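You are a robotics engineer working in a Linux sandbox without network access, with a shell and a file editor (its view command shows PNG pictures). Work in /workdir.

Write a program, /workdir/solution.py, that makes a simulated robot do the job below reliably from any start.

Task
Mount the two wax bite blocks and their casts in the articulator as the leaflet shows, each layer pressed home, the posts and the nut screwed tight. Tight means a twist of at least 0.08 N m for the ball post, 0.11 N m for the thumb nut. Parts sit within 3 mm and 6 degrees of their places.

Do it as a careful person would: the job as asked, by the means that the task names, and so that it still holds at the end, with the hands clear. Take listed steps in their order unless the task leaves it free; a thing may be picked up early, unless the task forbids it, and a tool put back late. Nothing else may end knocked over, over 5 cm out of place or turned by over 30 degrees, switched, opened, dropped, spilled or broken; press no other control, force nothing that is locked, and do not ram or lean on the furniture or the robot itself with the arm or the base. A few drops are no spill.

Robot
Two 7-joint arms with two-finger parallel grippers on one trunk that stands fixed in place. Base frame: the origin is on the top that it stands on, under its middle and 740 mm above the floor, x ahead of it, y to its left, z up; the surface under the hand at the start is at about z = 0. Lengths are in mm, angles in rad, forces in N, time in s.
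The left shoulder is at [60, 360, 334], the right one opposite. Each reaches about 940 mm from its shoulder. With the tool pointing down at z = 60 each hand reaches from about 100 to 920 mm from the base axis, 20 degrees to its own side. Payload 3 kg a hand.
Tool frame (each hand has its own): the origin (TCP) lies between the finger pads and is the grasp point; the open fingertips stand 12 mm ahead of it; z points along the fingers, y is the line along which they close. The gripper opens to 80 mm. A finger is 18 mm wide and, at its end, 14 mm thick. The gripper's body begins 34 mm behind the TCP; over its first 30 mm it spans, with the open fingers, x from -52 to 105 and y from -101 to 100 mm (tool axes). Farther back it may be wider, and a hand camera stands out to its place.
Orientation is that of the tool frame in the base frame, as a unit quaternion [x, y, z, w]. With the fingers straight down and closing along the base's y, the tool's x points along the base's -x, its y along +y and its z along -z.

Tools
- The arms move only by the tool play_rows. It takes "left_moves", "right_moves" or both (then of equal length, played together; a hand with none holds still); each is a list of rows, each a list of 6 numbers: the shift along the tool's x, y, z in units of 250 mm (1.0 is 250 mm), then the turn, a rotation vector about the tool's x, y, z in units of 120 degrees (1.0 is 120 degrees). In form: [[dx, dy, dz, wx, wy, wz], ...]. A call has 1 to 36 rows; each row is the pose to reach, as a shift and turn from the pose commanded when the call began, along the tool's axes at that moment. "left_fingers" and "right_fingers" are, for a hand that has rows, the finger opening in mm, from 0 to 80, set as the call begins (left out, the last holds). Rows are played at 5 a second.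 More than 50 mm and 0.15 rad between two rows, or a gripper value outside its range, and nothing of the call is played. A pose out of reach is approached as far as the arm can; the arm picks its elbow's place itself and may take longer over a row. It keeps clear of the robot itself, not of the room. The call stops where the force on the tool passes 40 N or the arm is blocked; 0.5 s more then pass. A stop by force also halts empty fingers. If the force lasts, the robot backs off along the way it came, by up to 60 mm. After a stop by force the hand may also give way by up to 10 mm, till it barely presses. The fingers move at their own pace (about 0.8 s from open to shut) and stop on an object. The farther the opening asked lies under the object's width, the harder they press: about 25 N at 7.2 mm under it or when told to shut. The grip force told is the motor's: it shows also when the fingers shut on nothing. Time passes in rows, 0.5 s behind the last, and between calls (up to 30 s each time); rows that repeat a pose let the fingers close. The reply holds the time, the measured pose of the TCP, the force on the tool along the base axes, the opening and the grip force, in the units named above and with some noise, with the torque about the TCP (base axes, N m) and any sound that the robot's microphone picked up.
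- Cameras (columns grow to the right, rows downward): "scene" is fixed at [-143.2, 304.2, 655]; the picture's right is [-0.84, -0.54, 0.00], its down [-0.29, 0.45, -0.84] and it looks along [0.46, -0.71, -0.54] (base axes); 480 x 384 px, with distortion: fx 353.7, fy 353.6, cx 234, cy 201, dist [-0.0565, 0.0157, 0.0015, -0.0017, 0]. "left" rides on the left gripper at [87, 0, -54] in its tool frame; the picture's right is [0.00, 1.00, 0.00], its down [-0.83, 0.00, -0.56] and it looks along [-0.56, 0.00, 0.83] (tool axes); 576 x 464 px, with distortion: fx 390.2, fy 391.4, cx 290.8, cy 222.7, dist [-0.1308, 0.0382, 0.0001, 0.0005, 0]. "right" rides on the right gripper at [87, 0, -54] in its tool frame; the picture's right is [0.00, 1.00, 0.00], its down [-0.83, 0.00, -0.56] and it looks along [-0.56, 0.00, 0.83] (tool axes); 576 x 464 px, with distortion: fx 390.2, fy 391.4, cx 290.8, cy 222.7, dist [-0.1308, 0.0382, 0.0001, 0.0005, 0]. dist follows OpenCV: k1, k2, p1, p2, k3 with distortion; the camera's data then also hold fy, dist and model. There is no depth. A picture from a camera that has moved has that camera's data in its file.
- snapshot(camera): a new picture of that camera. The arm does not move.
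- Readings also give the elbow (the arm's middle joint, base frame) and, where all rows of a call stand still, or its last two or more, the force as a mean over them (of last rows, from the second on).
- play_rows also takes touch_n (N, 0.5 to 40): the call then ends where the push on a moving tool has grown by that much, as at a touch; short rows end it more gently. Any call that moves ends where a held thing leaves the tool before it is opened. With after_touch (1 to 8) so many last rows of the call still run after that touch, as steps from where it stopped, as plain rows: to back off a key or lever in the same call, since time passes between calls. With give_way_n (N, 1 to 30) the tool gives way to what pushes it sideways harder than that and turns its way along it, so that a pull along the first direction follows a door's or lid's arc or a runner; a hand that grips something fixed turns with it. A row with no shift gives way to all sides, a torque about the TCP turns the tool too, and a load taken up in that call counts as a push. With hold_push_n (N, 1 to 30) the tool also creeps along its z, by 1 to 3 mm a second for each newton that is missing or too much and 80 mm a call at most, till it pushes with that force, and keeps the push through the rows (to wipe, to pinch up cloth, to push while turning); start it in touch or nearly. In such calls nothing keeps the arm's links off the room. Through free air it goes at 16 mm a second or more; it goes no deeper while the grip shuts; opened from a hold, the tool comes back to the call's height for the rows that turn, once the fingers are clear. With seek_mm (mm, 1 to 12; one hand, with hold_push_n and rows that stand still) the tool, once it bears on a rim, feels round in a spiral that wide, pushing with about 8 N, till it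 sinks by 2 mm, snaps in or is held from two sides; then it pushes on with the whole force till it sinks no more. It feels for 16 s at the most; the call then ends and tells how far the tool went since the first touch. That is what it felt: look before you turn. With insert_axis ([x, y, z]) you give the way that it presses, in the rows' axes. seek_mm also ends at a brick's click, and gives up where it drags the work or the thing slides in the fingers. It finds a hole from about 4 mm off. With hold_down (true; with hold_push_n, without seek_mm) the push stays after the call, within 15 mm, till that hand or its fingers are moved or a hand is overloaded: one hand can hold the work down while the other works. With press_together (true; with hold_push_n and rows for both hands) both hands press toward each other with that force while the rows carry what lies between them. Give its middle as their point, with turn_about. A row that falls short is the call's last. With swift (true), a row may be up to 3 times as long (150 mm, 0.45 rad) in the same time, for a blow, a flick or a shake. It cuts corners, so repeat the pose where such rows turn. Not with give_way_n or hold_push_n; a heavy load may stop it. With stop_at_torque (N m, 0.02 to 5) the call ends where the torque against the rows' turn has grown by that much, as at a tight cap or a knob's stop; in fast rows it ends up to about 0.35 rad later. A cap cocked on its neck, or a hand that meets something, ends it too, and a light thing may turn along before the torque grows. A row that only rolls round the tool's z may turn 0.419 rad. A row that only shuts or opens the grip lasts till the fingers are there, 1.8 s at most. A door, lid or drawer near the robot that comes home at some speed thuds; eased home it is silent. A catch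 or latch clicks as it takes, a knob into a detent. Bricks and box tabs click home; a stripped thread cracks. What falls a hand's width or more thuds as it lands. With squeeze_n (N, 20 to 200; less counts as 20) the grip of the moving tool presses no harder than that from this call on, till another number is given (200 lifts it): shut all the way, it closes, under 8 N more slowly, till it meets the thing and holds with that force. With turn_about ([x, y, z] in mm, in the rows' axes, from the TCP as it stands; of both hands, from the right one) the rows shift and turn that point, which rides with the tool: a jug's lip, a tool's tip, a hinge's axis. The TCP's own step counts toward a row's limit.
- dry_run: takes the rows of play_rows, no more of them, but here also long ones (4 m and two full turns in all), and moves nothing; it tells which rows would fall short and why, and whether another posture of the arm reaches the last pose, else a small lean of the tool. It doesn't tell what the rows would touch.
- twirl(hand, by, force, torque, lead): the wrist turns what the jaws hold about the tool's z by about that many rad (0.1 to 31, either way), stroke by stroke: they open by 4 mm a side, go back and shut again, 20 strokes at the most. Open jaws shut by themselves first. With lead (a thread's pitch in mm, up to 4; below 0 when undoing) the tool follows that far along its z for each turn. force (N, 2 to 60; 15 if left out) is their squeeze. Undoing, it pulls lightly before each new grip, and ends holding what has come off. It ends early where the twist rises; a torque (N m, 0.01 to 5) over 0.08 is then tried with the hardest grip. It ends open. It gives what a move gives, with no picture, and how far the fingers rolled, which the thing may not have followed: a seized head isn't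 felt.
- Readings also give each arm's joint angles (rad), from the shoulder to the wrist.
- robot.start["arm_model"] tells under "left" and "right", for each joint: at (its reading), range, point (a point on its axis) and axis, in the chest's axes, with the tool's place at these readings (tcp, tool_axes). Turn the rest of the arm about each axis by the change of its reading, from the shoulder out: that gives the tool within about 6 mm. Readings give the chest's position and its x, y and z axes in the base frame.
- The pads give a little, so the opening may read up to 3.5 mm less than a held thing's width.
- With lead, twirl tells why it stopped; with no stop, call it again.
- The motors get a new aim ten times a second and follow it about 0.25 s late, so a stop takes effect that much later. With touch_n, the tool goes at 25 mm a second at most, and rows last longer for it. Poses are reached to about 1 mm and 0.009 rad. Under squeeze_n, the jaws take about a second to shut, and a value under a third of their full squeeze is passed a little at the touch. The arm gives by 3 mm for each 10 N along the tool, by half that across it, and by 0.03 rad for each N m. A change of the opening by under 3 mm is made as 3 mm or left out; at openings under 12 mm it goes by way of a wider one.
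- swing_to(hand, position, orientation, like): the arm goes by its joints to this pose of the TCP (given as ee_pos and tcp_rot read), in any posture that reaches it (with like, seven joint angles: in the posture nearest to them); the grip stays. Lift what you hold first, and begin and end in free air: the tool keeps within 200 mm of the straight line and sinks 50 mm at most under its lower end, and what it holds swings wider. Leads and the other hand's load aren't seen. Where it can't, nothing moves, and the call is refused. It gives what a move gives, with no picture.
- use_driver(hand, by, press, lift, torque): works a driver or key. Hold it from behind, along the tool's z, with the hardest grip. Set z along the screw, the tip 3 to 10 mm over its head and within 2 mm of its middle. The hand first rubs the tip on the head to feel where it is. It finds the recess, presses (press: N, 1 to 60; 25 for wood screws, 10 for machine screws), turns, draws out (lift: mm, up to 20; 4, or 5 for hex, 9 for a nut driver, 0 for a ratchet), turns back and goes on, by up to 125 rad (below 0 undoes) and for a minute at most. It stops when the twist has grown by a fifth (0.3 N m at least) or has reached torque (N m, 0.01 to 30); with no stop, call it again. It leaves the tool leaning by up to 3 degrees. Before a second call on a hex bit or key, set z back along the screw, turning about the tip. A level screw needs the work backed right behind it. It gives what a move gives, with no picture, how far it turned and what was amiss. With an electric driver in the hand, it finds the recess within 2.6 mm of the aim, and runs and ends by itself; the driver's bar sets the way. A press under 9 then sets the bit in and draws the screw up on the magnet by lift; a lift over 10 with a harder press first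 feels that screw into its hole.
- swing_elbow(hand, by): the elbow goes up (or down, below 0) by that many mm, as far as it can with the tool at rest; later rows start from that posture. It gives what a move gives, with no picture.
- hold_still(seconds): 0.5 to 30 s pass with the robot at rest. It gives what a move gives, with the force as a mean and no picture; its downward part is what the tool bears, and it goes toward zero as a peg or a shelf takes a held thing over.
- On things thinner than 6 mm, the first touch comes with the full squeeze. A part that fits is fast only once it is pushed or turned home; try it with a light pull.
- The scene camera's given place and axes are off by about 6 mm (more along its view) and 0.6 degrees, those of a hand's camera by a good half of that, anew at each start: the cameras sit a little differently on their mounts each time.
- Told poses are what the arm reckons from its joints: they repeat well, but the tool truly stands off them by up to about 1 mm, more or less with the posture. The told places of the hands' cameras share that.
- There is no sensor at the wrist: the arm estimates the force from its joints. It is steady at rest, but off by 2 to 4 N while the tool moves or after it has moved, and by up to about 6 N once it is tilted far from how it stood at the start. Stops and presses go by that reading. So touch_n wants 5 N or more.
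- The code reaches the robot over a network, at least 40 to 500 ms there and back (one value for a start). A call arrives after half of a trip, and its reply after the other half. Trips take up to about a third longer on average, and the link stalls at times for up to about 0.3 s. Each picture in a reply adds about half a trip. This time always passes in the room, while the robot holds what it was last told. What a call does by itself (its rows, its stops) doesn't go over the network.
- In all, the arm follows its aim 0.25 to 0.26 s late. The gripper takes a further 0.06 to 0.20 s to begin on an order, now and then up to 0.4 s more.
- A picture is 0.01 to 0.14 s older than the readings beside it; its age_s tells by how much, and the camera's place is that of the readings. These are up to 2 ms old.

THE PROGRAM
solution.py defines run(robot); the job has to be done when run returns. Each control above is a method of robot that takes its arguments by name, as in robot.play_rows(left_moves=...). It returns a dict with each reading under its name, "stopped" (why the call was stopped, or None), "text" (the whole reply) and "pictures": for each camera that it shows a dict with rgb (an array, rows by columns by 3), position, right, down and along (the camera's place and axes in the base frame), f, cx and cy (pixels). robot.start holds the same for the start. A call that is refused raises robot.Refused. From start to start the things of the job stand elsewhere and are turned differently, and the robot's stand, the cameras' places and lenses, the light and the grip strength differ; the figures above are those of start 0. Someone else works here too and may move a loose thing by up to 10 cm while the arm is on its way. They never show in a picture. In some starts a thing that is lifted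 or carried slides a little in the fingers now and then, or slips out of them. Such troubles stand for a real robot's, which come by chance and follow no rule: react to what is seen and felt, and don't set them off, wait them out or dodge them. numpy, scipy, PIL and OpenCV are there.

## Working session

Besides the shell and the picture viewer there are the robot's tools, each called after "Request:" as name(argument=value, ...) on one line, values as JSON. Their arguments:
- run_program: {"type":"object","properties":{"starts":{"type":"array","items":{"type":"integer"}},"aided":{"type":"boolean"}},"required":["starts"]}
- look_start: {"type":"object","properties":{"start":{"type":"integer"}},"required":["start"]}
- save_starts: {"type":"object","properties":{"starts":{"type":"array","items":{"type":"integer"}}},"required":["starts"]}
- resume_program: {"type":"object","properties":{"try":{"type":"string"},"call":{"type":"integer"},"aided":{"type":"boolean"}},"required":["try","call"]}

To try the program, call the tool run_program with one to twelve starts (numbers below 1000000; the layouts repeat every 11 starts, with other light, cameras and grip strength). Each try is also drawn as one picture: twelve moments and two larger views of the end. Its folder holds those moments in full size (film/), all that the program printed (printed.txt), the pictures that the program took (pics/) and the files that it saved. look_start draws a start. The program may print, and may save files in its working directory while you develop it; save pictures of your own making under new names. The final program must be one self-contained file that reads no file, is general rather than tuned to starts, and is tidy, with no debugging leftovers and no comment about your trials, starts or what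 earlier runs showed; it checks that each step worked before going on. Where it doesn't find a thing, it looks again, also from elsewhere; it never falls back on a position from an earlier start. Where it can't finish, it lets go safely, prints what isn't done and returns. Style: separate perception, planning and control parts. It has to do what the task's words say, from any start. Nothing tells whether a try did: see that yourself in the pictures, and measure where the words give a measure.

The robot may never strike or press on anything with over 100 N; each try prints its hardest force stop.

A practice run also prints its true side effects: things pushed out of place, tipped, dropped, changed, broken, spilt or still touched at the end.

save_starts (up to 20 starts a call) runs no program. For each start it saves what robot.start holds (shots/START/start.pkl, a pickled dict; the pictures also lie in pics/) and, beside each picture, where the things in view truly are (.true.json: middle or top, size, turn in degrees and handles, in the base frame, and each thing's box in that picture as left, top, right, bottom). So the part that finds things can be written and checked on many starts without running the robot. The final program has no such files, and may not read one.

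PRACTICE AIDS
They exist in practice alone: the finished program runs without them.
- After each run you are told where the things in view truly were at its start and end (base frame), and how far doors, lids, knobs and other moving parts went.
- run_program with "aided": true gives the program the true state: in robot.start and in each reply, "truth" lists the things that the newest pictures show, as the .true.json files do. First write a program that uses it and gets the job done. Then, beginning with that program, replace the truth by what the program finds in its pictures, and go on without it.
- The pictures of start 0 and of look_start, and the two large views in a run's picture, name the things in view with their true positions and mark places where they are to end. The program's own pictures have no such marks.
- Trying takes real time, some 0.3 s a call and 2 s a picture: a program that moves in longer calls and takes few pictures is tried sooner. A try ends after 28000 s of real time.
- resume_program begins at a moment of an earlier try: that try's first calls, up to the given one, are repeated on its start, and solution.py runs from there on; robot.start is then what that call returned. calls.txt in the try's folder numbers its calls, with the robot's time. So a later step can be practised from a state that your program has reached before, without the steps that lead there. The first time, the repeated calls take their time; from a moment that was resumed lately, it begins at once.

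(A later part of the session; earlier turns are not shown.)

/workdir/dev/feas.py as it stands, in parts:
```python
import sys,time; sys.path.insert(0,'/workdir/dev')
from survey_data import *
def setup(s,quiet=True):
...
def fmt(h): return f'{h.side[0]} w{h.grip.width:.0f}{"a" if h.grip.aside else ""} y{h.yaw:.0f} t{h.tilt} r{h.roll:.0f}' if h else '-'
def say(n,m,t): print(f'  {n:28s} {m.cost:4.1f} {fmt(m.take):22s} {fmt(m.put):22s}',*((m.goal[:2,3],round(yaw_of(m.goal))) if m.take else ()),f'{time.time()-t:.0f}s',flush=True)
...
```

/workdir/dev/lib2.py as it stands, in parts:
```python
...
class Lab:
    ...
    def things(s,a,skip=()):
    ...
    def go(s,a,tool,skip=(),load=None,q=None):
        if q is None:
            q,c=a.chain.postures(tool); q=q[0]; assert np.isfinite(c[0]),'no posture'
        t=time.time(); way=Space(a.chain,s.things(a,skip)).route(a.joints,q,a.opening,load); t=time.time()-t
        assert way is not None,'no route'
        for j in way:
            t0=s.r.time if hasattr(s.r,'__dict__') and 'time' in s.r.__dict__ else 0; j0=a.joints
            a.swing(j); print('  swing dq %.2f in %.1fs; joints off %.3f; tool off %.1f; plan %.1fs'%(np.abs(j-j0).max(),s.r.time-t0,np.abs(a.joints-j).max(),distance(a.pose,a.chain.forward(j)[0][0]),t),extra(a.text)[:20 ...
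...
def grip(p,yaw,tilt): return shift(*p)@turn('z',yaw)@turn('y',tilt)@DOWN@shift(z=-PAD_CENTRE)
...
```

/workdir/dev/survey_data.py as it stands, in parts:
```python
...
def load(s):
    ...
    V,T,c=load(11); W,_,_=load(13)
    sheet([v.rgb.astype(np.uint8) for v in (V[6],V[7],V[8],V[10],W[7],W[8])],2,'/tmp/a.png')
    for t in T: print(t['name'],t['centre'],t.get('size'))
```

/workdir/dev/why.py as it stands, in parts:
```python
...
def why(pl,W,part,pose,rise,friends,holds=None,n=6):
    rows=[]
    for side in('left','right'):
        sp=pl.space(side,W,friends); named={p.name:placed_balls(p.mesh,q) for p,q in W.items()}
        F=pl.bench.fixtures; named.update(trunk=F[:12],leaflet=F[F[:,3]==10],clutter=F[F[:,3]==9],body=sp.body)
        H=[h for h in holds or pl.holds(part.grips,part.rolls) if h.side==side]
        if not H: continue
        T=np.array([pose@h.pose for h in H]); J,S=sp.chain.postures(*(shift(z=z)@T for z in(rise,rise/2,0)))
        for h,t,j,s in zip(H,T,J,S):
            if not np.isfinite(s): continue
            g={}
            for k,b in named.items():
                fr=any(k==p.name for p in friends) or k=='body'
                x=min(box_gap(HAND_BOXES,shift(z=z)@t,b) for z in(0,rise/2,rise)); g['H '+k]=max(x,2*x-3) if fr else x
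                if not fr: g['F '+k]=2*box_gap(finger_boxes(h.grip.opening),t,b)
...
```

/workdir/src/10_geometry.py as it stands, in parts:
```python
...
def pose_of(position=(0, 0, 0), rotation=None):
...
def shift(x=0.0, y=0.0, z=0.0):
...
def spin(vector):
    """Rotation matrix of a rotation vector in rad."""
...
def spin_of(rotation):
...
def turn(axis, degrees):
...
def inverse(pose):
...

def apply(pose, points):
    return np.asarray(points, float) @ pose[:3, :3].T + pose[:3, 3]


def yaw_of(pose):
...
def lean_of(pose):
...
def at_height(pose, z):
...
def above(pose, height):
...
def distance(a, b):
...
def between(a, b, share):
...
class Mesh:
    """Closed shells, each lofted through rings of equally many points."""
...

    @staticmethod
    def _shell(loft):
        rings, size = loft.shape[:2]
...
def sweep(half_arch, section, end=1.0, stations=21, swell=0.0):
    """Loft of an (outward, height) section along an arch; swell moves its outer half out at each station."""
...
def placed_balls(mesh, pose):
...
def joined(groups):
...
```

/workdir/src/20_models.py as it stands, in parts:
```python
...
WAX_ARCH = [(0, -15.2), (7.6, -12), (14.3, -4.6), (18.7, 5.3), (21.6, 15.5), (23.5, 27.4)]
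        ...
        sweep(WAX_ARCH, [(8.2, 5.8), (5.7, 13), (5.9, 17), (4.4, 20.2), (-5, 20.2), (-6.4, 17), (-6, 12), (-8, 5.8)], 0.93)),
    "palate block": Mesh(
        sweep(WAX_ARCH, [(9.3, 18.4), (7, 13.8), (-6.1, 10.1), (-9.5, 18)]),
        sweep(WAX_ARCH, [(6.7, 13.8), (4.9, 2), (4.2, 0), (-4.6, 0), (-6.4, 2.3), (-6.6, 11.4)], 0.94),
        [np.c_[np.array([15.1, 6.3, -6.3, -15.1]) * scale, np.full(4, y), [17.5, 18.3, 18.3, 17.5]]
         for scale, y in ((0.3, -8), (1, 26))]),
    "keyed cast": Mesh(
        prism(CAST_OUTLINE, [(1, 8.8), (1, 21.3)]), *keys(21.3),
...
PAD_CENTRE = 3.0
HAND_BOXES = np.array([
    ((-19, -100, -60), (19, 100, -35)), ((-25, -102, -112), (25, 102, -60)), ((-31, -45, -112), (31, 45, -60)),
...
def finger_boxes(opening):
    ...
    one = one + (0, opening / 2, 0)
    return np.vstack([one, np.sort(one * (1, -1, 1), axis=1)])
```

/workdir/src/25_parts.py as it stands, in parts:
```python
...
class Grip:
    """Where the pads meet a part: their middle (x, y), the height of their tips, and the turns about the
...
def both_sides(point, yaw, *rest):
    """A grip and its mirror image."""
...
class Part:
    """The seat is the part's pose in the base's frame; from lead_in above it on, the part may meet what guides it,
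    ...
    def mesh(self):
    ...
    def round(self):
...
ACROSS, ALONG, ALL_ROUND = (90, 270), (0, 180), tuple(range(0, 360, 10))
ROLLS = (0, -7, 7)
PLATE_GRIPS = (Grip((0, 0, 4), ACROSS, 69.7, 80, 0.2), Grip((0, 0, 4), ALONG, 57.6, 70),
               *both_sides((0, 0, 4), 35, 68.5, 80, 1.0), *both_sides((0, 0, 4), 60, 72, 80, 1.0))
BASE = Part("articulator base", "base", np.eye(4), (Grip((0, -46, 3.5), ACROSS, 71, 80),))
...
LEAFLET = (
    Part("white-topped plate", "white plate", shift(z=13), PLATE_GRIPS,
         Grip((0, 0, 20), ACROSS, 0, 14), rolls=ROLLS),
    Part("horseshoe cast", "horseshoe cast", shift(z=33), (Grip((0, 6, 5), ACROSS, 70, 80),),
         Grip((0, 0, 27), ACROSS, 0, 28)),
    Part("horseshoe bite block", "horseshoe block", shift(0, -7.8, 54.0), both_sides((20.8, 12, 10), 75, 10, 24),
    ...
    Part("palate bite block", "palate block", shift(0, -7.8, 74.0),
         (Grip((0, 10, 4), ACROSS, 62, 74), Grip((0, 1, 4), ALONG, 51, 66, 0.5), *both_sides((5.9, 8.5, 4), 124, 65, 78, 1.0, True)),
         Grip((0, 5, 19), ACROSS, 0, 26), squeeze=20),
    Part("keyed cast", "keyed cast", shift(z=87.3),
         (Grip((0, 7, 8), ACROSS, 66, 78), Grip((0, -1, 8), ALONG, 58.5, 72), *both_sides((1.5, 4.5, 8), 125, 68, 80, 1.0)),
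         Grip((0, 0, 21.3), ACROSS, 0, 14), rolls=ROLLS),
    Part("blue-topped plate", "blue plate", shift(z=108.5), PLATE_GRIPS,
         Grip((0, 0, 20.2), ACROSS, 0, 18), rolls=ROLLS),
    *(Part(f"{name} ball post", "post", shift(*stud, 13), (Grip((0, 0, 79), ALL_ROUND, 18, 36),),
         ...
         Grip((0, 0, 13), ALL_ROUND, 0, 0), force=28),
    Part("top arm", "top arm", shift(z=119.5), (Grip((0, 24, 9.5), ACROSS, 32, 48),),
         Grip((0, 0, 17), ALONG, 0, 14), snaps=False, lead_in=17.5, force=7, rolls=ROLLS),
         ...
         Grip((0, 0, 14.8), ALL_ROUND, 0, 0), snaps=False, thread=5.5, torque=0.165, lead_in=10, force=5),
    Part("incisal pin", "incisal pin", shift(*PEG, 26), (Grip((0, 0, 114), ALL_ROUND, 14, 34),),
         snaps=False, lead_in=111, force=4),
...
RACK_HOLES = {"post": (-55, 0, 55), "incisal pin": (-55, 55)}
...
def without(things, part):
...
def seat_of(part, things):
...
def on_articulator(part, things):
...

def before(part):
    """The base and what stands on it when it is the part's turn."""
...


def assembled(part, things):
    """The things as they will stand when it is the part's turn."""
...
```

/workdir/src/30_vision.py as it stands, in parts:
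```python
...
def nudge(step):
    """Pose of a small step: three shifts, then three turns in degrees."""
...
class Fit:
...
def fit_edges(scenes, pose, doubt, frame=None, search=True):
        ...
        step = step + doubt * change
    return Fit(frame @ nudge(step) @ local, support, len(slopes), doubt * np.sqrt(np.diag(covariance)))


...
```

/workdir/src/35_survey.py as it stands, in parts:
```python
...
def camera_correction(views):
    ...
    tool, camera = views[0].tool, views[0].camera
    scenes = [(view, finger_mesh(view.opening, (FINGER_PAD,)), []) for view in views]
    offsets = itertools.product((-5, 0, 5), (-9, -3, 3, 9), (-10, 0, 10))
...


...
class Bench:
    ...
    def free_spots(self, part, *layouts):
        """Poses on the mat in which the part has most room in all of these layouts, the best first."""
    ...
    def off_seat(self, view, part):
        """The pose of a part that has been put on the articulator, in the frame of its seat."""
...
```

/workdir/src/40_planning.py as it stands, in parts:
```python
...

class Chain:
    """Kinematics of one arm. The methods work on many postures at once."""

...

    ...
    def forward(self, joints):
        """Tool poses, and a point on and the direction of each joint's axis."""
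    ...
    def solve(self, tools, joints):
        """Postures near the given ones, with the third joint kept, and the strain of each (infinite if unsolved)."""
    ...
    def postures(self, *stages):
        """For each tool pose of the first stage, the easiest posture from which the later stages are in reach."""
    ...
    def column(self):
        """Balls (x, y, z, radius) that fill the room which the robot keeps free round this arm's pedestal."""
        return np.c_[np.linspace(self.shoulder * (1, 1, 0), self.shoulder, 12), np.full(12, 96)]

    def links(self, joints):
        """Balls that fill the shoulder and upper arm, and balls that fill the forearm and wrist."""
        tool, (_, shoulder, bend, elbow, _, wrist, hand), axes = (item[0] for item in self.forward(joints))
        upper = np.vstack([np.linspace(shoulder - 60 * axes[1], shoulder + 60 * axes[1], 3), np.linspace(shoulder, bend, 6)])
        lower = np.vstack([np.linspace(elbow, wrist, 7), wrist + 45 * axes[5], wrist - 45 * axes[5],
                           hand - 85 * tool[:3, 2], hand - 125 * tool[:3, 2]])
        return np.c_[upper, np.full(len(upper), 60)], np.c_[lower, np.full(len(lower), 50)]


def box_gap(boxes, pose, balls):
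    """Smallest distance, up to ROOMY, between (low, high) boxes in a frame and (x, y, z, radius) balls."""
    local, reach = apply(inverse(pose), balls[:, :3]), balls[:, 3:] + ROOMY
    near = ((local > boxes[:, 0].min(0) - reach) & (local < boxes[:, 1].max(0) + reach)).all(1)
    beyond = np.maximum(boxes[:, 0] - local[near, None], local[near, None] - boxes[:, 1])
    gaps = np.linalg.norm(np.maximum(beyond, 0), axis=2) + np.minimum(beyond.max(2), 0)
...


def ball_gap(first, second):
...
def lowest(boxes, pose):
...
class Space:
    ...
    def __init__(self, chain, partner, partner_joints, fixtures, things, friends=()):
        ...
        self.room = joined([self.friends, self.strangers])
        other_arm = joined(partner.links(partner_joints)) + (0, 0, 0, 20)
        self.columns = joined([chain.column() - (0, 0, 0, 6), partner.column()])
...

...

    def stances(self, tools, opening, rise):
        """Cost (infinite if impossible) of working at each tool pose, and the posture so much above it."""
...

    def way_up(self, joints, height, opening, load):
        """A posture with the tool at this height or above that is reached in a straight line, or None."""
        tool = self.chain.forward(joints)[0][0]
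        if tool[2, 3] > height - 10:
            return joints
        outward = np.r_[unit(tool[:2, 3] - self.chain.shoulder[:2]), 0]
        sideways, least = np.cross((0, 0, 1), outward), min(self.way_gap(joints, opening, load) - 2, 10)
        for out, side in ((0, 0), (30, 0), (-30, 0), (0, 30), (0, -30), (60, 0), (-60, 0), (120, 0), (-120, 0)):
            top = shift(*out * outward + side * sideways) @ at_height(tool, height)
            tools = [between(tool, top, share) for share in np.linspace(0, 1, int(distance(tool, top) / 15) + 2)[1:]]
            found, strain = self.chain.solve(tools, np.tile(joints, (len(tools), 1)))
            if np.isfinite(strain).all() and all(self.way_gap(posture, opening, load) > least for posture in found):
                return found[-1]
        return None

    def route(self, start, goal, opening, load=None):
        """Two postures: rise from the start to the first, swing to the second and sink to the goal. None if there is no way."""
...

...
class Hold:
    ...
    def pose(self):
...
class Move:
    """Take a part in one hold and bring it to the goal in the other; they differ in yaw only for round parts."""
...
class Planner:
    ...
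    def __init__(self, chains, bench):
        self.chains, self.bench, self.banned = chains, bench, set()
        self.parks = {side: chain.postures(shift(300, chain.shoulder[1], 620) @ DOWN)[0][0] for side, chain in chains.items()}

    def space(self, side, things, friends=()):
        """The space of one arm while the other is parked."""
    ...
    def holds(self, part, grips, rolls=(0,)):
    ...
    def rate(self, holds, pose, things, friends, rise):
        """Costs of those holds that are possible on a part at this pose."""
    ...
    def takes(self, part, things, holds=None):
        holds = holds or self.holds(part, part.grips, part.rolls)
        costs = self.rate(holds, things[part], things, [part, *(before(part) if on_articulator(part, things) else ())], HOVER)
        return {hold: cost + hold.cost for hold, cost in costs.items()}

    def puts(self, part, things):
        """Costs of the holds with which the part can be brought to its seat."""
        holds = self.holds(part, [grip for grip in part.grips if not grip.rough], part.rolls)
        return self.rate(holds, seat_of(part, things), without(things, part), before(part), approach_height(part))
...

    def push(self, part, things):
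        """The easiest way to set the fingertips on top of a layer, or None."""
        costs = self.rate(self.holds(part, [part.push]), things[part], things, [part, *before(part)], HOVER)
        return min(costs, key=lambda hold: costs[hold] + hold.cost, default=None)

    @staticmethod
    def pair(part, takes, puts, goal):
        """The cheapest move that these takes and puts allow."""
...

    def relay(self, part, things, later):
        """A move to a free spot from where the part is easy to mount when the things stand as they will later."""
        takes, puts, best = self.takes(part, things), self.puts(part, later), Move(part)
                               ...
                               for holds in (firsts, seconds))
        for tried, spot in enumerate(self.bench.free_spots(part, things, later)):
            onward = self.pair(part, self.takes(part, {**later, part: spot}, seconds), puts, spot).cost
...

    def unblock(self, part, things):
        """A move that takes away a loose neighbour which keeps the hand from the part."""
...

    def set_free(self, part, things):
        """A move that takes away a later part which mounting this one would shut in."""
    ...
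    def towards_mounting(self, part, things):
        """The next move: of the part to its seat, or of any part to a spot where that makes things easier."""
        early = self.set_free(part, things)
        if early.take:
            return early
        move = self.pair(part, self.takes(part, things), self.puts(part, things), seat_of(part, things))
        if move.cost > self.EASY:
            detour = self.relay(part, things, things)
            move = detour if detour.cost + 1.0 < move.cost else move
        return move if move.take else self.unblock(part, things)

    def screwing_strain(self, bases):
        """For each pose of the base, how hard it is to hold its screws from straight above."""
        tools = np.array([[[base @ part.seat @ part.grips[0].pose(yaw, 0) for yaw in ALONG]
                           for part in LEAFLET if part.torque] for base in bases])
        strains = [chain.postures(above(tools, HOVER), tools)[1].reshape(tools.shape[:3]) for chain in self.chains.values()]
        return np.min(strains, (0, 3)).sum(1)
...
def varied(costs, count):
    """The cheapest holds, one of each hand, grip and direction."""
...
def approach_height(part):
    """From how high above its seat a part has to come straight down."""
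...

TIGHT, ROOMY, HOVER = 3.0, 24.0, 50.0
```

```bash
cd /workdir; cp -r src /tmp/src_032; cat > /tmp/p.py <<'E'
import re
def sub(f,a,b,n=1):
    s=open('/workdir/src/'+f).read(); assert s.count(a)>=1,(f,a[:60]); assert n==0 or s.count(a)==n,(f,a[:60],s.count(a)); open('/workdir/src/'+f,'w').write(s.replace(a,b))
def cut(f,start,end,new):
    s=open('/workdir/src/'+f).read(); i=s.index(start); j=s.index(end,i) if end else len(s); open('/workdir/src/'+f,'w').write(s[:i]+new+s[j:])
E
cat > /tmp/e.py <<'E'
exec(open('/tmp/p.py').read())
G,M,P,V,D,S,L,C,J='10_geometry.py 20_models.py 25_parts.py 30_vision.py 33_detect.py 35_survey.py 40_planning.py 50_control.py 60_job.py'.split()
sub(G,'''def apply(pose, points):''','''def rigid(pose):
    """The pose without the rounding errors that products of matrices gather."""
    return pose_of(pose[:3, 3], spin(spin_of(pose)))


def apply(pose, points):''')
sub(V,'return Fit(frame @ nudge(step) @ local, support','return Fit(rigid(frame @ nudge(step) @ local), support')
cut(M,'    "palate block": Mesh(','    "keyed cast"','''    "palate block": Mesh(
        sweep(WAX_ARCH, [(9.3, 20.1), (7, 15.5), (-6.1, 11.8), (-9.5, 19.7)]),
        sweep(WAX_ARCH, [(6.7, 15.5), (4.9, 3.2), (4.2, 0.8), (-4.6, 0.8), (-6.4, 3.5), (-6.6, 13.1)], 0.94),
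        [np.c_[np.array([15.1, 6.3, -6.3, -15.1]) * scale, np.full(4, y), [19.2, 20, 20, 19.2]]
         for scale, y in ((0.3, -8), (1, 26))]),
''')
cut(M,'HAND_BOXES = np.array([','FINGER_PAD','''PALM_BOXES = np.array([
    ((-19, -100, -60), (19, 100, -35)), ((-25, -102, -112), (25, 102, -60)), ((-31, -45, -112), (31, 45, -60)),
    ((-52, -19, -84), (0, 19, -45)), ((-47, -30, -190), (47, 30, -110)), ((-33, -47, -190), (33, 47, -110)),
    ((-38, -93, -162), (38, 0, -112)), ((-6, 0, -127), (6, 104, -110))], float)
CAMERA_BOXES = np.array([
    ((0, -8, -100), (55, 8, -78)), ((55, -8, -90), (80, 8, -66)),
    ((76, -18, -84), (105, 18, -47)), ((100, -18, -76), (114, 18, -58))], float)
HAND_BOXES = np.vstack([PALM_BOXES, CAMERA_BOXES])
''')
sub(M,'''    return np.vstack([one, np.sort(one * (1, -1, 1), axis=1)])
''','''    return np.vstack([one, np.sort(one * (1, -1, 1), axis=1)])


def gripper_boxes(opening):
    return np.vstack([HAND_BOXES, finger_boxes(opening)])
''')
# parts
sub(P,'''ROLLS = (0, -7, 7)
''','')
sub(P,'''               *both_sides((0, 0, 4), 35, 68.5, 80, 1.0), *both_sides((0, 0, 4), 60, 72, 80, 1.0))''',
'''               *both_sides((0, 0, 4), 35, 68.5, 80, 1.0), *both_sides((0, 0, 4), 60, 72, 80, 1.0),
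               Grip((0, 0, 4), ACROSS, 69.7, 80, 0.7, True, 8), Grip((0, 0, 4), ALONG, 57.6, 70, 0.5, True, 8))''')
sub(P,', rolls=ROLLS),\n    Part("horseshoe cast"','),\n    Part("horseshoe cast"')
sub(P,'''         (Grip((0, 10, 4), ACROSS, 62, 74), Grip((0, 1, 4), ALONG, 51, 66, 0.5), *both_sides((5.9, 8.5, 4), 124, 65, 78, 1.0, True)),
         Grip((0, 5, 19), ACROSS, 0, 26), squeeze=20),''','''         (Grip((0, 10, 4), ACROSS, 62, 74), Grip((0, 1, 4), ALONG, 51, 66, 0.5),
          Grip((0, 17, 7), ACROSS, 63, 76, 0.7, True), *both_sides((5.9, 8.5, 4), 124, 65, 78, 1.0, True)),
         Grip((0, 5, 20.3), ACROSS, 0, 26), squeeze=20),''')
sub(P,'Grip((0, 0, 21.3), ACROSS, 0, 14), rolls=ROLLS),','Grip((0, 0, 21.3), ACROSS, 0, 14)),')
sub(P,'Grip((0, 0, 20.2), ACROSS, 0, 18), rolls=ROLLS),','Grip((0, 0, 20.2), ACROSS, 0, 42)),')
cut(P,'    Part("top arm"','    Part("incisal pin"','''    Part("top arm", "top arm", shift(z=119.5), (Grip((0, 24, 10.5), ACROSS, 32, 48),),
         snaps=False, lead_in=17.5, force=6, rolls=(0, -7, 7)),
    Part("thumb nut", "thumb nut", shift(z=136.5), (Grip((0, 0, 4), ALL_ROUND, 26, 40),),
         snaps=False, thread=5.5, torque=0.165, lead_in=10, force=5),
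''')
sub(P,'''def before(part):''','''def off_seat(part, things):
    return inverse(seat_of(part, things)) @ things[part]


def seated(part, things, rise=0.0):
    """Whether the part is in its place, or no more than so much above it."""
    off = off_seat(part, things)
    return (np.hypot(*off[:2, 3]) < 2.5 and -3 < off[2, 3] < 2.5 + rise and lean_of(off) < 4
            and (part.round or abs(yaw_of(off)) < 4))


def before(part):''')
# planning
sub(L,'np.full(12, 96)]','np.full(12, 101)]')
cut(L,'    def links(self, joints):','def box_gap','''    def links(self, joints):
        """Balls that fill the shoulder and upper arm, and balls that fill the forearm and, last, the wrist."""
        tool, (_, shoulder, bend, elbow, _, wrist, hand), axes = (item[0] for item in self.forward(joints))
        upper = np.vstack([np.linspace(shoulder - 60 * axes[1], shoulder + 60 * axes[1], 3), np.linspace(shoulder, bend, 6)])
        lower = np.vstack([np.linspace(elbow, wrist, 7), wrist + 65 * axes[5], hand - 85 * tool[:3, 2], hand - 125 * tool[:3, 2]])
        return np.c_[upper, np.full(len(upper), 60)], np.c_[lower, np.full(len(lower), 50)]

    def bulk(self, joints):
        """Balls that fill the whole arm with its hand, and a margin."""
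        hand = apply(self.forward(joints)[0][0], [(0, -70, -70), (0, 70, -70), (70, 0, -70), (0, 0, -25)])
        return joined([*self.links(joints), np.c_[hand, np.full(len(hand), 50)]]) + (0, 0, 0, 20)


''')
cut(L,'        other_arm = joined(partner.links','    def stances(','''        self.columns = joined([chain.column(), partner.column()])
        self.body = joined([self.columns, partner.bulk(partner_joints)])
        self.tall = joined([self.room[self.room[:, 2] + self.room[:, 3] > 50], partner.bulk(partner_joints)])

    def body_gap(self, tool):
        return min(box_gap(PALM_BOXES, tool, self.body), box_gap(CAMERA_BOXES, tool, self.body) + 9)

    def hand_gap(self, tool, opening):
        known = min(lowest(HAND_BOXES, tool), box_gap(HAND_BOXES, tool, self.friends), self.body_gap(tool))
        return min(max(known, 2 * known - TIGHT), box_gap(HAND_BOXES, tool, self.strangers),
                   2 * box_gap(finger_boxes(opening), tool, self.strangers))

    def arm_gap(self, joints):
        upper, lower = self.chain.links(joints)
        return min(ball_gap(np.vstack([upper, lower]), self.tall), ball_gap(lower[-4:], self.columns), lower[:, 2].min() - 50)

    def carry_gap(self, tool, opening, load):
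        """The room round hand and load; load is None or (mesh, its pose in the tool)."""
        shapes = [(gripper_boxes(opening), tool)]
        if load:
            shapes.append((np.array([(load[0].points.min(0), load[0].points.max(0))]), tool @ load[1]))
        return min(min(lowest(*shape), box_gap(*shape, self.room), box_gap(*shape, self.body)) for shape in shapes)

    def way_gap(self, joints, opening, load):
        return min(self.arm_gap(joints) + 4, self.carry_gap(self.chain.forward(joints)[0][0], opening, load))

''')
cut(L,'    def way_up(self','    def route(','''    def way_up(self, joints, height, opening, load):
        """A posture with room round the tool, at this height or above, that is reached in a straight line; or None."""
        tool = self.chain.forward(joints)[0][0]
        least = min(self.way_gap(joints, opening, load) - 2, 10)
        top = at_height(tool, height) if tool[2, 3] < height - 10 else tool
        offsets = [(0, 0), *(reach * spin((0, 0, np.radians(yaw)))[:2, 0] for reach in (25, 60, 120) for yaw in range(0, 360, 45))]
        offsets.sort(key=lambda offset: np.hypot(*offset) / 12 - self.carry_gap(shift(*offset) @ top, opening, load))
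        for offset in offsets:
            end = shift(*offset) @ top
            tools = [between(tool, end, share) for share in np.linspace(0, 1, int(distance(tool, end) / 15) + 2)[1:]]
            found, strain = self.chain.solve(tools, np.tile(joints, (len(tools), 1)))
            if np.isfinite(strain).all() and all(self.way_gap(posture, opening, load) > least for posture in found):
                return found[-1]
        return None

''')
sub(L,'shift(300, chain.shoulder[1], 620)','shift(280, chain.shoulder[1], 700)')
sub(L,'''        costs = self.rate(holds, things[part], things, [part, *(before(part) if on_articulator(part, things) else ())], HOVER)
''','''        friends = [part, *(before(part) if on_articulator(part, things) else ())]
        costs = self.rate(holds, things[part], things, friends, lift_height(part, things))
''')
sub(L,'''        holds = self.holds(part, [grip for grip in part.grips if not grip.rough], part.rolls)''','''        holds = self.holds(part, [grip for grip in part.grips if not grip.rough])''')
sub(L,'''things[part], things, [part, *before(part)], HOVER)
        return min(costs''','''things[part], things, [BASE, *(other for other in LEAFLET if on_articulator(other, things))], HOVER)
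        return min(costs''')
cut(L,'    def push(self','    @staticmethod\n    def pair','''    def push(self, part, things):
        """The easiest way to set the fingertips on top of a layer, or None."""
        friends = [BASE, *(other for other in LEAFLET if on_articulator(other, things))]
        costs = self.rate(self.holds(part, [part.push]), things[part], things, friends, HOVER)
        return min(costs, key=lambda hold: costs[hold] + hold.cost, default=None)

''')
sub(L,'''    def relay(self, part, things, later):
        """A move to a free spot from where the part is easy to mount when the things stand as they will later."""''',
'''    def relay(self, part, things, later, fits=lambda spot: True):
        """A move to a fitting spot from where the part is easy to mount when the things stand as they will later."""''')
sub(L,'''enumerate(self.bench.free_spots(part, things, later)):''','''enumerate(filter(fits, self.bench.free_spots(part, things, later))):''')
cut(L,'    def unblock(self','    def set_free','''    def unblock(self, part, things, worth):
        """A move that takes a loose neighbour out of the hand's way to the part, if all that costs less than worth."""
        loose = [other for other in LEAFLET[LEAFLET.index(part) + 1:] if other.kind not in RACK_HOLES]

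        def clear(hold, other, pose):
            return box_gap(gripper_boxes(hold.grip.opening), things[part] @ hold.pose, placed_balls(other.mesh, pose)) > 12

        takes = self.takes(part, {thing: pose for thing, pose in things.items() if thing not in loose})
        ways = [(cost + 2 * len(blockers), hold, blockers) for hold, cost in takes.items()
                for blockers in [[other for other in loose if not clear(hold, other, things[other])]] if blockers]
        for cost, hold, blockers in sorted(ways, key=lambda way: way[0])[:5]:
            for other in blockers if cost < worth else ():
                move = self.relay(other, things, assembled(other, things), functools.partial(clear, hold, other))
                if move.cost < worth + self.EASY:
                    return move
        return Move(part)

''')
cut(L,'        early = self.set_free(part, things)','    def screwing_strain','''        early = self.set_free(part, things)
        if early.take:
            return early
        takes = self.takes(part, things)
        move = self.pair(part, takes, self.puts(part, things), seat_of(part, things))
        if move.cost > self.EASY:
            clearing = self.unblock(part, things, min(takes.values(), default=np.inf) - 0.5)
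            if clearing.take:
                return clearing
            detour = self.relay(part, things, things)
            move = detour if detour.cost + 1.0 < move.cost else move
        return move

''')
sub(L,'''TIGHT, ROOMY, HOVER = 3.0, 24.0, 50.0''','''def lift_height(part, things):
    return approach_height(part) if on_articulator(part, things) else HOVER
''')
sub(L,'''class Chain:''','''TIGHT, ROOMY, HOVER = 3.0, 24.0, 50.0


class Chain:''')
E
python /tmp/e.py; sed -i 's/pl.holds(part.grips,part.rolls)/pl.holds(part,part.grips,part.rolls)/' dev/why.py; rm /tmp/bench*.pkl; (python dev/feas.py s 11 13 15 17 19 21 > /tmp/f1.txt 2>&1 & python dev/feas.py s 12 14 16 18 20 > /tmp/f2.txt 2>&1; wait); cat /tmp/f1.txt /tmp/f2.txt
```

```text
== layout 0
  ROOM top arm                  3.2 r w32 y90 t0 r-7       r w32 y90 t0 r-7       [ 460. -290.] 0 4s
  ROOM articulator base         3.6 r w71 y90 t33 r0       r w71 y90 t33 r0       [ 407.9 -462.8] -96 2s
  white-topped plate            inf -                      -                      9s
  palate bite block             3.3 r w51 y180 t33 r0      r w51 y180 t33 r0      [ 400.2 -462. ] -96 4s
     turning second ball post ('r w18 y180 t0 r0', 30)
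  incisal table                 3.7 l w32a y260 t-26 r0    l w32a y40 t-26 r0     [ 340.3 -455.5] -96 5s
== layout 2
    relay palate bite block     3.6 l w63 y270 t-20 r0     l w63 y270 t-20 r0     [160. -50.] -105 3s
  keyed cast                    3.0 l w68 y305 t0 r0       l w68 y305 t0 r0       [ 262.1 -170.6] -89 1s
== layout 4
  ROOM top arm                  0.0 r w32 y90 t0 r0        r w32 y90 t0 r0        [ 450. -230.] -90 2s
  ROOM articulator base         2.4 r w71 y90 t33 r0       r w71 y90 t33 r0       [ 403.1 -484. ] -77 2s
  white-topped plate            5.3 r w70 y90 t47 r0       r w70 y90 t47 r0       [ 403.1 -484. ] -77 5s
  palate bite block             4.6 r w51 y0 t10 r0        r w51 y0 t10 r0        [ 395.5 -485.7] -77 4s
     turning second ball post ('r w18 y180 t0 r0', 30)
  incisal table                 3.8 r w32 y310 t47 r0      r w32 y300 t47 r0      [ 336.8 -499.2] -77 4s
== layout 6
    relay keyed cast            3.5 l w66 y270 t26 r0      l w66 y270 t26 r0      [ 120. -120.] 53 3s
    relay top arm               2.4 l w32 y270 t0 r7       l w32 y270 t0 r7       [410.  10.] 135 2s
  incisal table                 2.5 l w32a y110 t-20 r0    l w32a y90 t-20 r0     [ 223.2 -165.4] -91 7s
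== layout 8
  ROOM top arm                  1.0 r w32 y90 t0 r0        r w32 y90 t0 r0        [ 450. -230.] -88 3s
  ROOM articulator base         2.7 r w71 y90 t33 r0       r w71 y90 t33 r0       [ 400.7 -476.3] -86 2s
  white-topped plate            4.3 r w70 y90 t47 r0       r w70 y90 t47 r0       [ 400.7 -476.3] -86 6s
     turning second ball post ('r w18 y10 t0 r0', 30)
  incisal table                 7.7 r w32 y90 t40 r0       r w32 y330 t40 r0      [ 332.8 -481.2] -86 11s
== layout 10
    relay keyed cast            1.9 l w58 y0 t10 r0        l w58 y0 t10 r0        [140. -90.] -87 2s
  top arm                       2.9 l w32 y270 t0 r0       l w32 y270 t0 r0       [ 291.2 -172. ] -95 1s
== layout 1
  palate bite block             2.6 l w62 y270 t-7 r0      l w62 y270 t-7 r0      [ 249.2 -171.2] -93 2s
  top arm                       3.8 l w32 y270 t0 r0       l w32 y270 t0 r0       [ 257.  -171.7] -93 1s
== layout 3
  palate bite block             6.7 r w51 y180 t47 r0      r w51 y180 t47 r0      [ 299.4 -162.1] -96 3s
  keyed cast                    3.0 l w68 y305 t0 r0       l w68 y305 t0 r0       [ 307.1 -162.8] -96 1s
    relay top arm               2.5 l w32 y270 t0 r7       l w32 y270 t0 r7       [ 150. -140.] 0 1s
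  incisal table                 2.5 r w32 y70 t40 r0       r w32 y210 t40 r0      [ 239.5 -156. ] -96 9s
== layout 5
  keyed cast                    2.3 l w58 y0 t10 r0        l w58 y0 t10 r0        [ 305.9 -150.3] -89 1s
  incisal table                 2.5 l w32a y130 t-20 r0    l w32a y90 t-20 r0     [ 237.9 -151.5] -89 7s
    relay top arm               3.7 l w32 y90 t-7 r-7      l w32 y90 t-7 r-7      [190. -20.] 45 1s
== layout 7
  top arm                       2.2 l w32 y270 t0 r0       l w32 y270 t0 r0       [ 275.9 -152. ] -88 1s
== layout 9
    relay top arm               0.2 l w32 y270 t0 r0       l w32 y270 t0 r0       [ 140. -100.] -1 2s
  incisal table                 3.1 l w32a y90 t-20 r0     l w32a y90 t-20 r0     [ 224.2 -151.3] -96 6s
```

```bash
cd /workdir; cat > dev/why.py <<'E'
import sys; sys.path.insert(0,'/workdir/dev')
from feas import *
def why(pl,W,part,pose,rise,friends,holds=None,n=6):
    rows=[]
    for side in('left','right'):
        sp=pl.space(side,W,friends); named={p.name:placed_balls(p.mesh,q) for p,q in W.items()}
        F=pl.bench.fixtures; named.update(trunk=F[:12],leaflet=F[F[:,3]==10],clutter=F[F[:,3]==9])
        H=[h for h in holds or pl.holds(part,part.grips,part.rolls) if h.side==side]
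        if not H: continue
        T=np.array([pose@h.pose for h in H]); J,S=sp.chain.postures(*(shift(z=z)@T for z in(rise,rise/2,0)))
        for h,t,j,s in zip(H,T,J,S):
            if not np.isfinite(s): continue
            g={'body':min(sp.body_gap(above(t,z)) for z in(0,rise/2,rise))}
            for k,b in named.items():
                fr=any(k==p.name for p in friends)
                x=min(box_gap(HAND_BOXES,shift(z=z)@t,b) for z in(0,rise/2,rise)); g['H '+k]=max(x,2*x-3) if fr else x
                if not fr: g['F '+k]=2*box_gap(finger_boxes(h.grip.opening),t,b)
            g['floor']=lowest(HAND_BOXES,t); g['arm']=min(sp.arm_gap(j),sp.arm_gap(sp.chain.solve(t,j)[0][0]))
            w=sorted(g,key=g.get)[:3]; rows.append((g[w[0]],f'   {fmt(h):22s} strain {s:.1f} '+', '.join(f'{k} {g[k]:.0f}' for k in w)))
    for r in sorted(rows,reverse=True)[:n]: print(r[1])
    if not rows: print('   no posture')
def draw(pl,W,out=None):
    im=np.full((640,1000,3),255,np.uint8); y0=W[BASE][1,3]
    P=lambda p:(int(p[1]-y0+450),int(p[0]))
    for b in np.vstack([pl.bench.fixtures,pl.bench.pedestals]): cv2.circle(im,P(b),int(b[3]),(200,int(max(0,200-b[2]/2)),int(max(0,200-b[2]))),1)
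    for p,q in W.items():
        for t in apply(q,p.mesh.points)[p.mesh.faces]: cv2.fillConvexPoly(im,np.array([P(x) for x in t]),(60,60,60))
        cv2.putText(im,p.name[:12],P(q[:3,3]+(45,-40,0)),0,0.45,(0,0,255))
    return im
E
cat > /tmp/d.py <<'E'
import sys; sys.path.insert(0,'/workdir/dev')
from why import *
pl,W=setup(11); p=LEAFLET[0]; W[BASE]=shift(407.9,-462.8)@turn('z',-96); W[TOP_ARM]=shift(460,-290)
why(pl,W,p,W[p],50,[p],None,8); print({fmt(h):round(c,1) for h,c in pl.takes(p,W).items()})
print(); why(pl,{p:W[p]},p,W[p],50,[p],None,8)
print('put'); why(pl,without(W,p),p,seat_of(p,W),36,[BASE],None,4)
print({fmt(h):round(c,1) for h,c in pl.takes(p,{p:W[p]}).items()})
print(len(pl.bench.free_spots(LEAFLET[1],W,assembled(LEAFLET[1],W))))
m=pl.relay(LEAFLET[1],W,assembled(LEAFLET[1],W)); say('cast',m,time.time())
m=pl.relay(NUT,W,assembled(NUT,W)); say('nut',m,time.time())
E
python /tmp/d.py
```

```text
   r w70a y90 t47 r0      strain 1.2 H horseshoe cast 8, body 9, floor 12
   l w70a y90 t47 r0      strain 0.2 H horseshoe cast 8, body 9, floor 12
   l w72 y300 t-26 r0     strain 0.2 body 3, H thumb nut 5, floor 15
   r w72 y120 t47 r0      strain 1.5 body 3, floor 12, F incisal table 15
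   l w72 y120 t47 r0      strain 0.2 body 3, floor 12, F incisal table 15
   r w68 y145 t47 r0      strain 2.3 body 1, H horseshoe cast 5, floor 12
   l w68 y145 t47 r0      strain 0.3 body 1, H horseshoe cast 5, floor 12
   r w70 y90 t47 r0       strain 1.7 body 1, floor 12, H horseshoe cast 13
{'l w72 y300 t-26 r0': np.float64(5.5), 'l w70a y90 t47 r0': np.float64(4.0), 'r w70a y90 t47 r0': np.float64(5.1)}

   l w70a y270 t-26 r0    strain 0.1 body 9, floor 15, H clutter 23
   r w70a y90 t47 r0      strain 1.2 body 9, floor 12, H clutter 14
   l w70a y90 t47 r0      strain 0.2 body 9, floor 12, H clutter 14
   l w72 y300 t-26 r0     strain 0.2 body 3, floor 15, H trunk 24
   r w72 y120 t47 r0      strain 1.5 body 3, floor 12, H white-topped plate 21
   l w72 y120 t47 r0      strain 0.2 body 3, floor 12, H white-topped plate 21
   l w70a y270 t-20 r0    strain 0.1 body 2, H trunk 24, H leaflet 24
   l w70 y270 t-26 r0     strain 0.1 body 1, floor 15, H trunk 24
put
   r w72 y60 t33 r0       strain 0.0 body 24, H post holder 24, H horseshoe cast 24
   r w72 y60 t26 r0       strain 0.0 body 24, H post holder 24, H horseshoe cast 24
   r w72 y60 t18 r0       strain 0.0 body 24, H post holder 24, H horseshoe cast 24
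   r w72 y60 t10 r0       strain 0.0 body 24, H post holder 24, H horseshoe cast 24Traceback (most recent call last):
  File "/tmp/d.py", line 7, in <module>
    print({fmt(h):round(c,1) for h,c in pl.takes(p,{p:W[p]}).items()})
                                        ~~~~~~~~^^^^^^^^^^^^
  File "/workdir/src/40_planning.py", line 278, in takes
    friends = [part, *(before(part) if on_articulator(part, things) else ())]
                                       ~~~~~~~~~~~~~~^^^^^^^^^^^^^^
  File "/workdir/src/25_parts.py", line 107, in on_articulator
    return distance(things[part], seat_of(part, things)) < 14
                                  ~~~~~~~^^^^^^^^^^^^^^
  File "/workdir/src/25_parts.py", line 103, in seat_of
    return things[BASE] @ part.seat
           ~~~~~~^^^^^^
KeyError: Part(name='articulator base', kind='base', seat=array([[1., 0., 0., 0.],
       [0., 1., 0., 0.],
       [0., 0., 1., 0.],
       [0., 0., 0., 1.]]), grips=(Grip(point=(0, -46, 3.5), turns=(90, 270), width=71, opening=80, cost=0.0, rough=False, aside=0.0),), push=None, snaps=True, thread=0.0, torque=0.0, lead_in=6.0, force=20.0, squeeze=200.0, rolls=(0,))
```

```bash
cd /workdir; cat > /tmp/d.py <<'E'
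import sys; sys.path.insert(0,'/workdir/dev')
from why import *
pl,W=setup(11); p=LEAFLET[0]; W[BASE]=shift(407.9,-462.8)@turn('z',-96); W[TOP_ARM]=shift(460,-290)
takes,puts=pl.takes(p,W),pl.puts(p,W)
firsts, seconds = varied(takes, 5), varied({hold: cost + hold.cost for hold, cost in puts.items()}, 5)
print([fmt(h) for h in seconds])
im=draw(pl,W)
for k,spot in enumerate(pl.bench.free_spots(p,W,W)):
    cv2.circle(im,(int(spot[1,3]-W[BASE][1,3]+450),int(spot[0,3])),4,(0,160,0),-1)
    if k%3==0: print(spot[:2,3],round(yaw_of(spot)),round(pl.pair(p,pl.takes(p,{**W,p:spot},seconds),puts,spot).cost,1),round(min(pl.takes(p,{**W,p:spot}).values(),default=99),1),{fmt(h):round(float(c),1) for h,c in pl.rate(firsts,spot,{**W,p:spot},[p],HOVER).items()})
cv2.imwrite('/tmp/a.png',im)
E
python /tmp/d.py
```

```text
['r w58 y180 t0 r0', 'r w58 y0 t0 r0', 'r w70 y90 t0 r0', 'r w70 y270 t0 r0', 'r w68 y145 t0 r0']
[ 250. -490.] -89 inf 2.0 {}
[ 250. -490.] 91 inf 2.0 {}
[ 250. -490.] 46 inf 1.2 {}
[ 160. -550.] -134 inf 4.3 {}
[ 150. -550.] -44 inf 4.1 {}
[ 150. -550.] -179 inf 3.6 {}
[ 150. -550.] 91 inf 3.4 {}
[ 260. -410.] -134 inf 0.2 {}
[ 200. -510.] 46 inf 3.0 {}
[ 280. -400.] 136 inf 1.1 {}
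[ 190. -510.] 91 inf 2.7 {}
[ 200. -510.] 136 inf 2.9 {}
[ 230. -280.] 46 inf 0.6 {}
[ 300. -520.] 91 inf 0.9 {}
[ 300. -520.] 1 inf 1.1 {'r w70a y90 t47 r0': 4.7}
[ 290. -520.] -134 inf 2.0 {}
```

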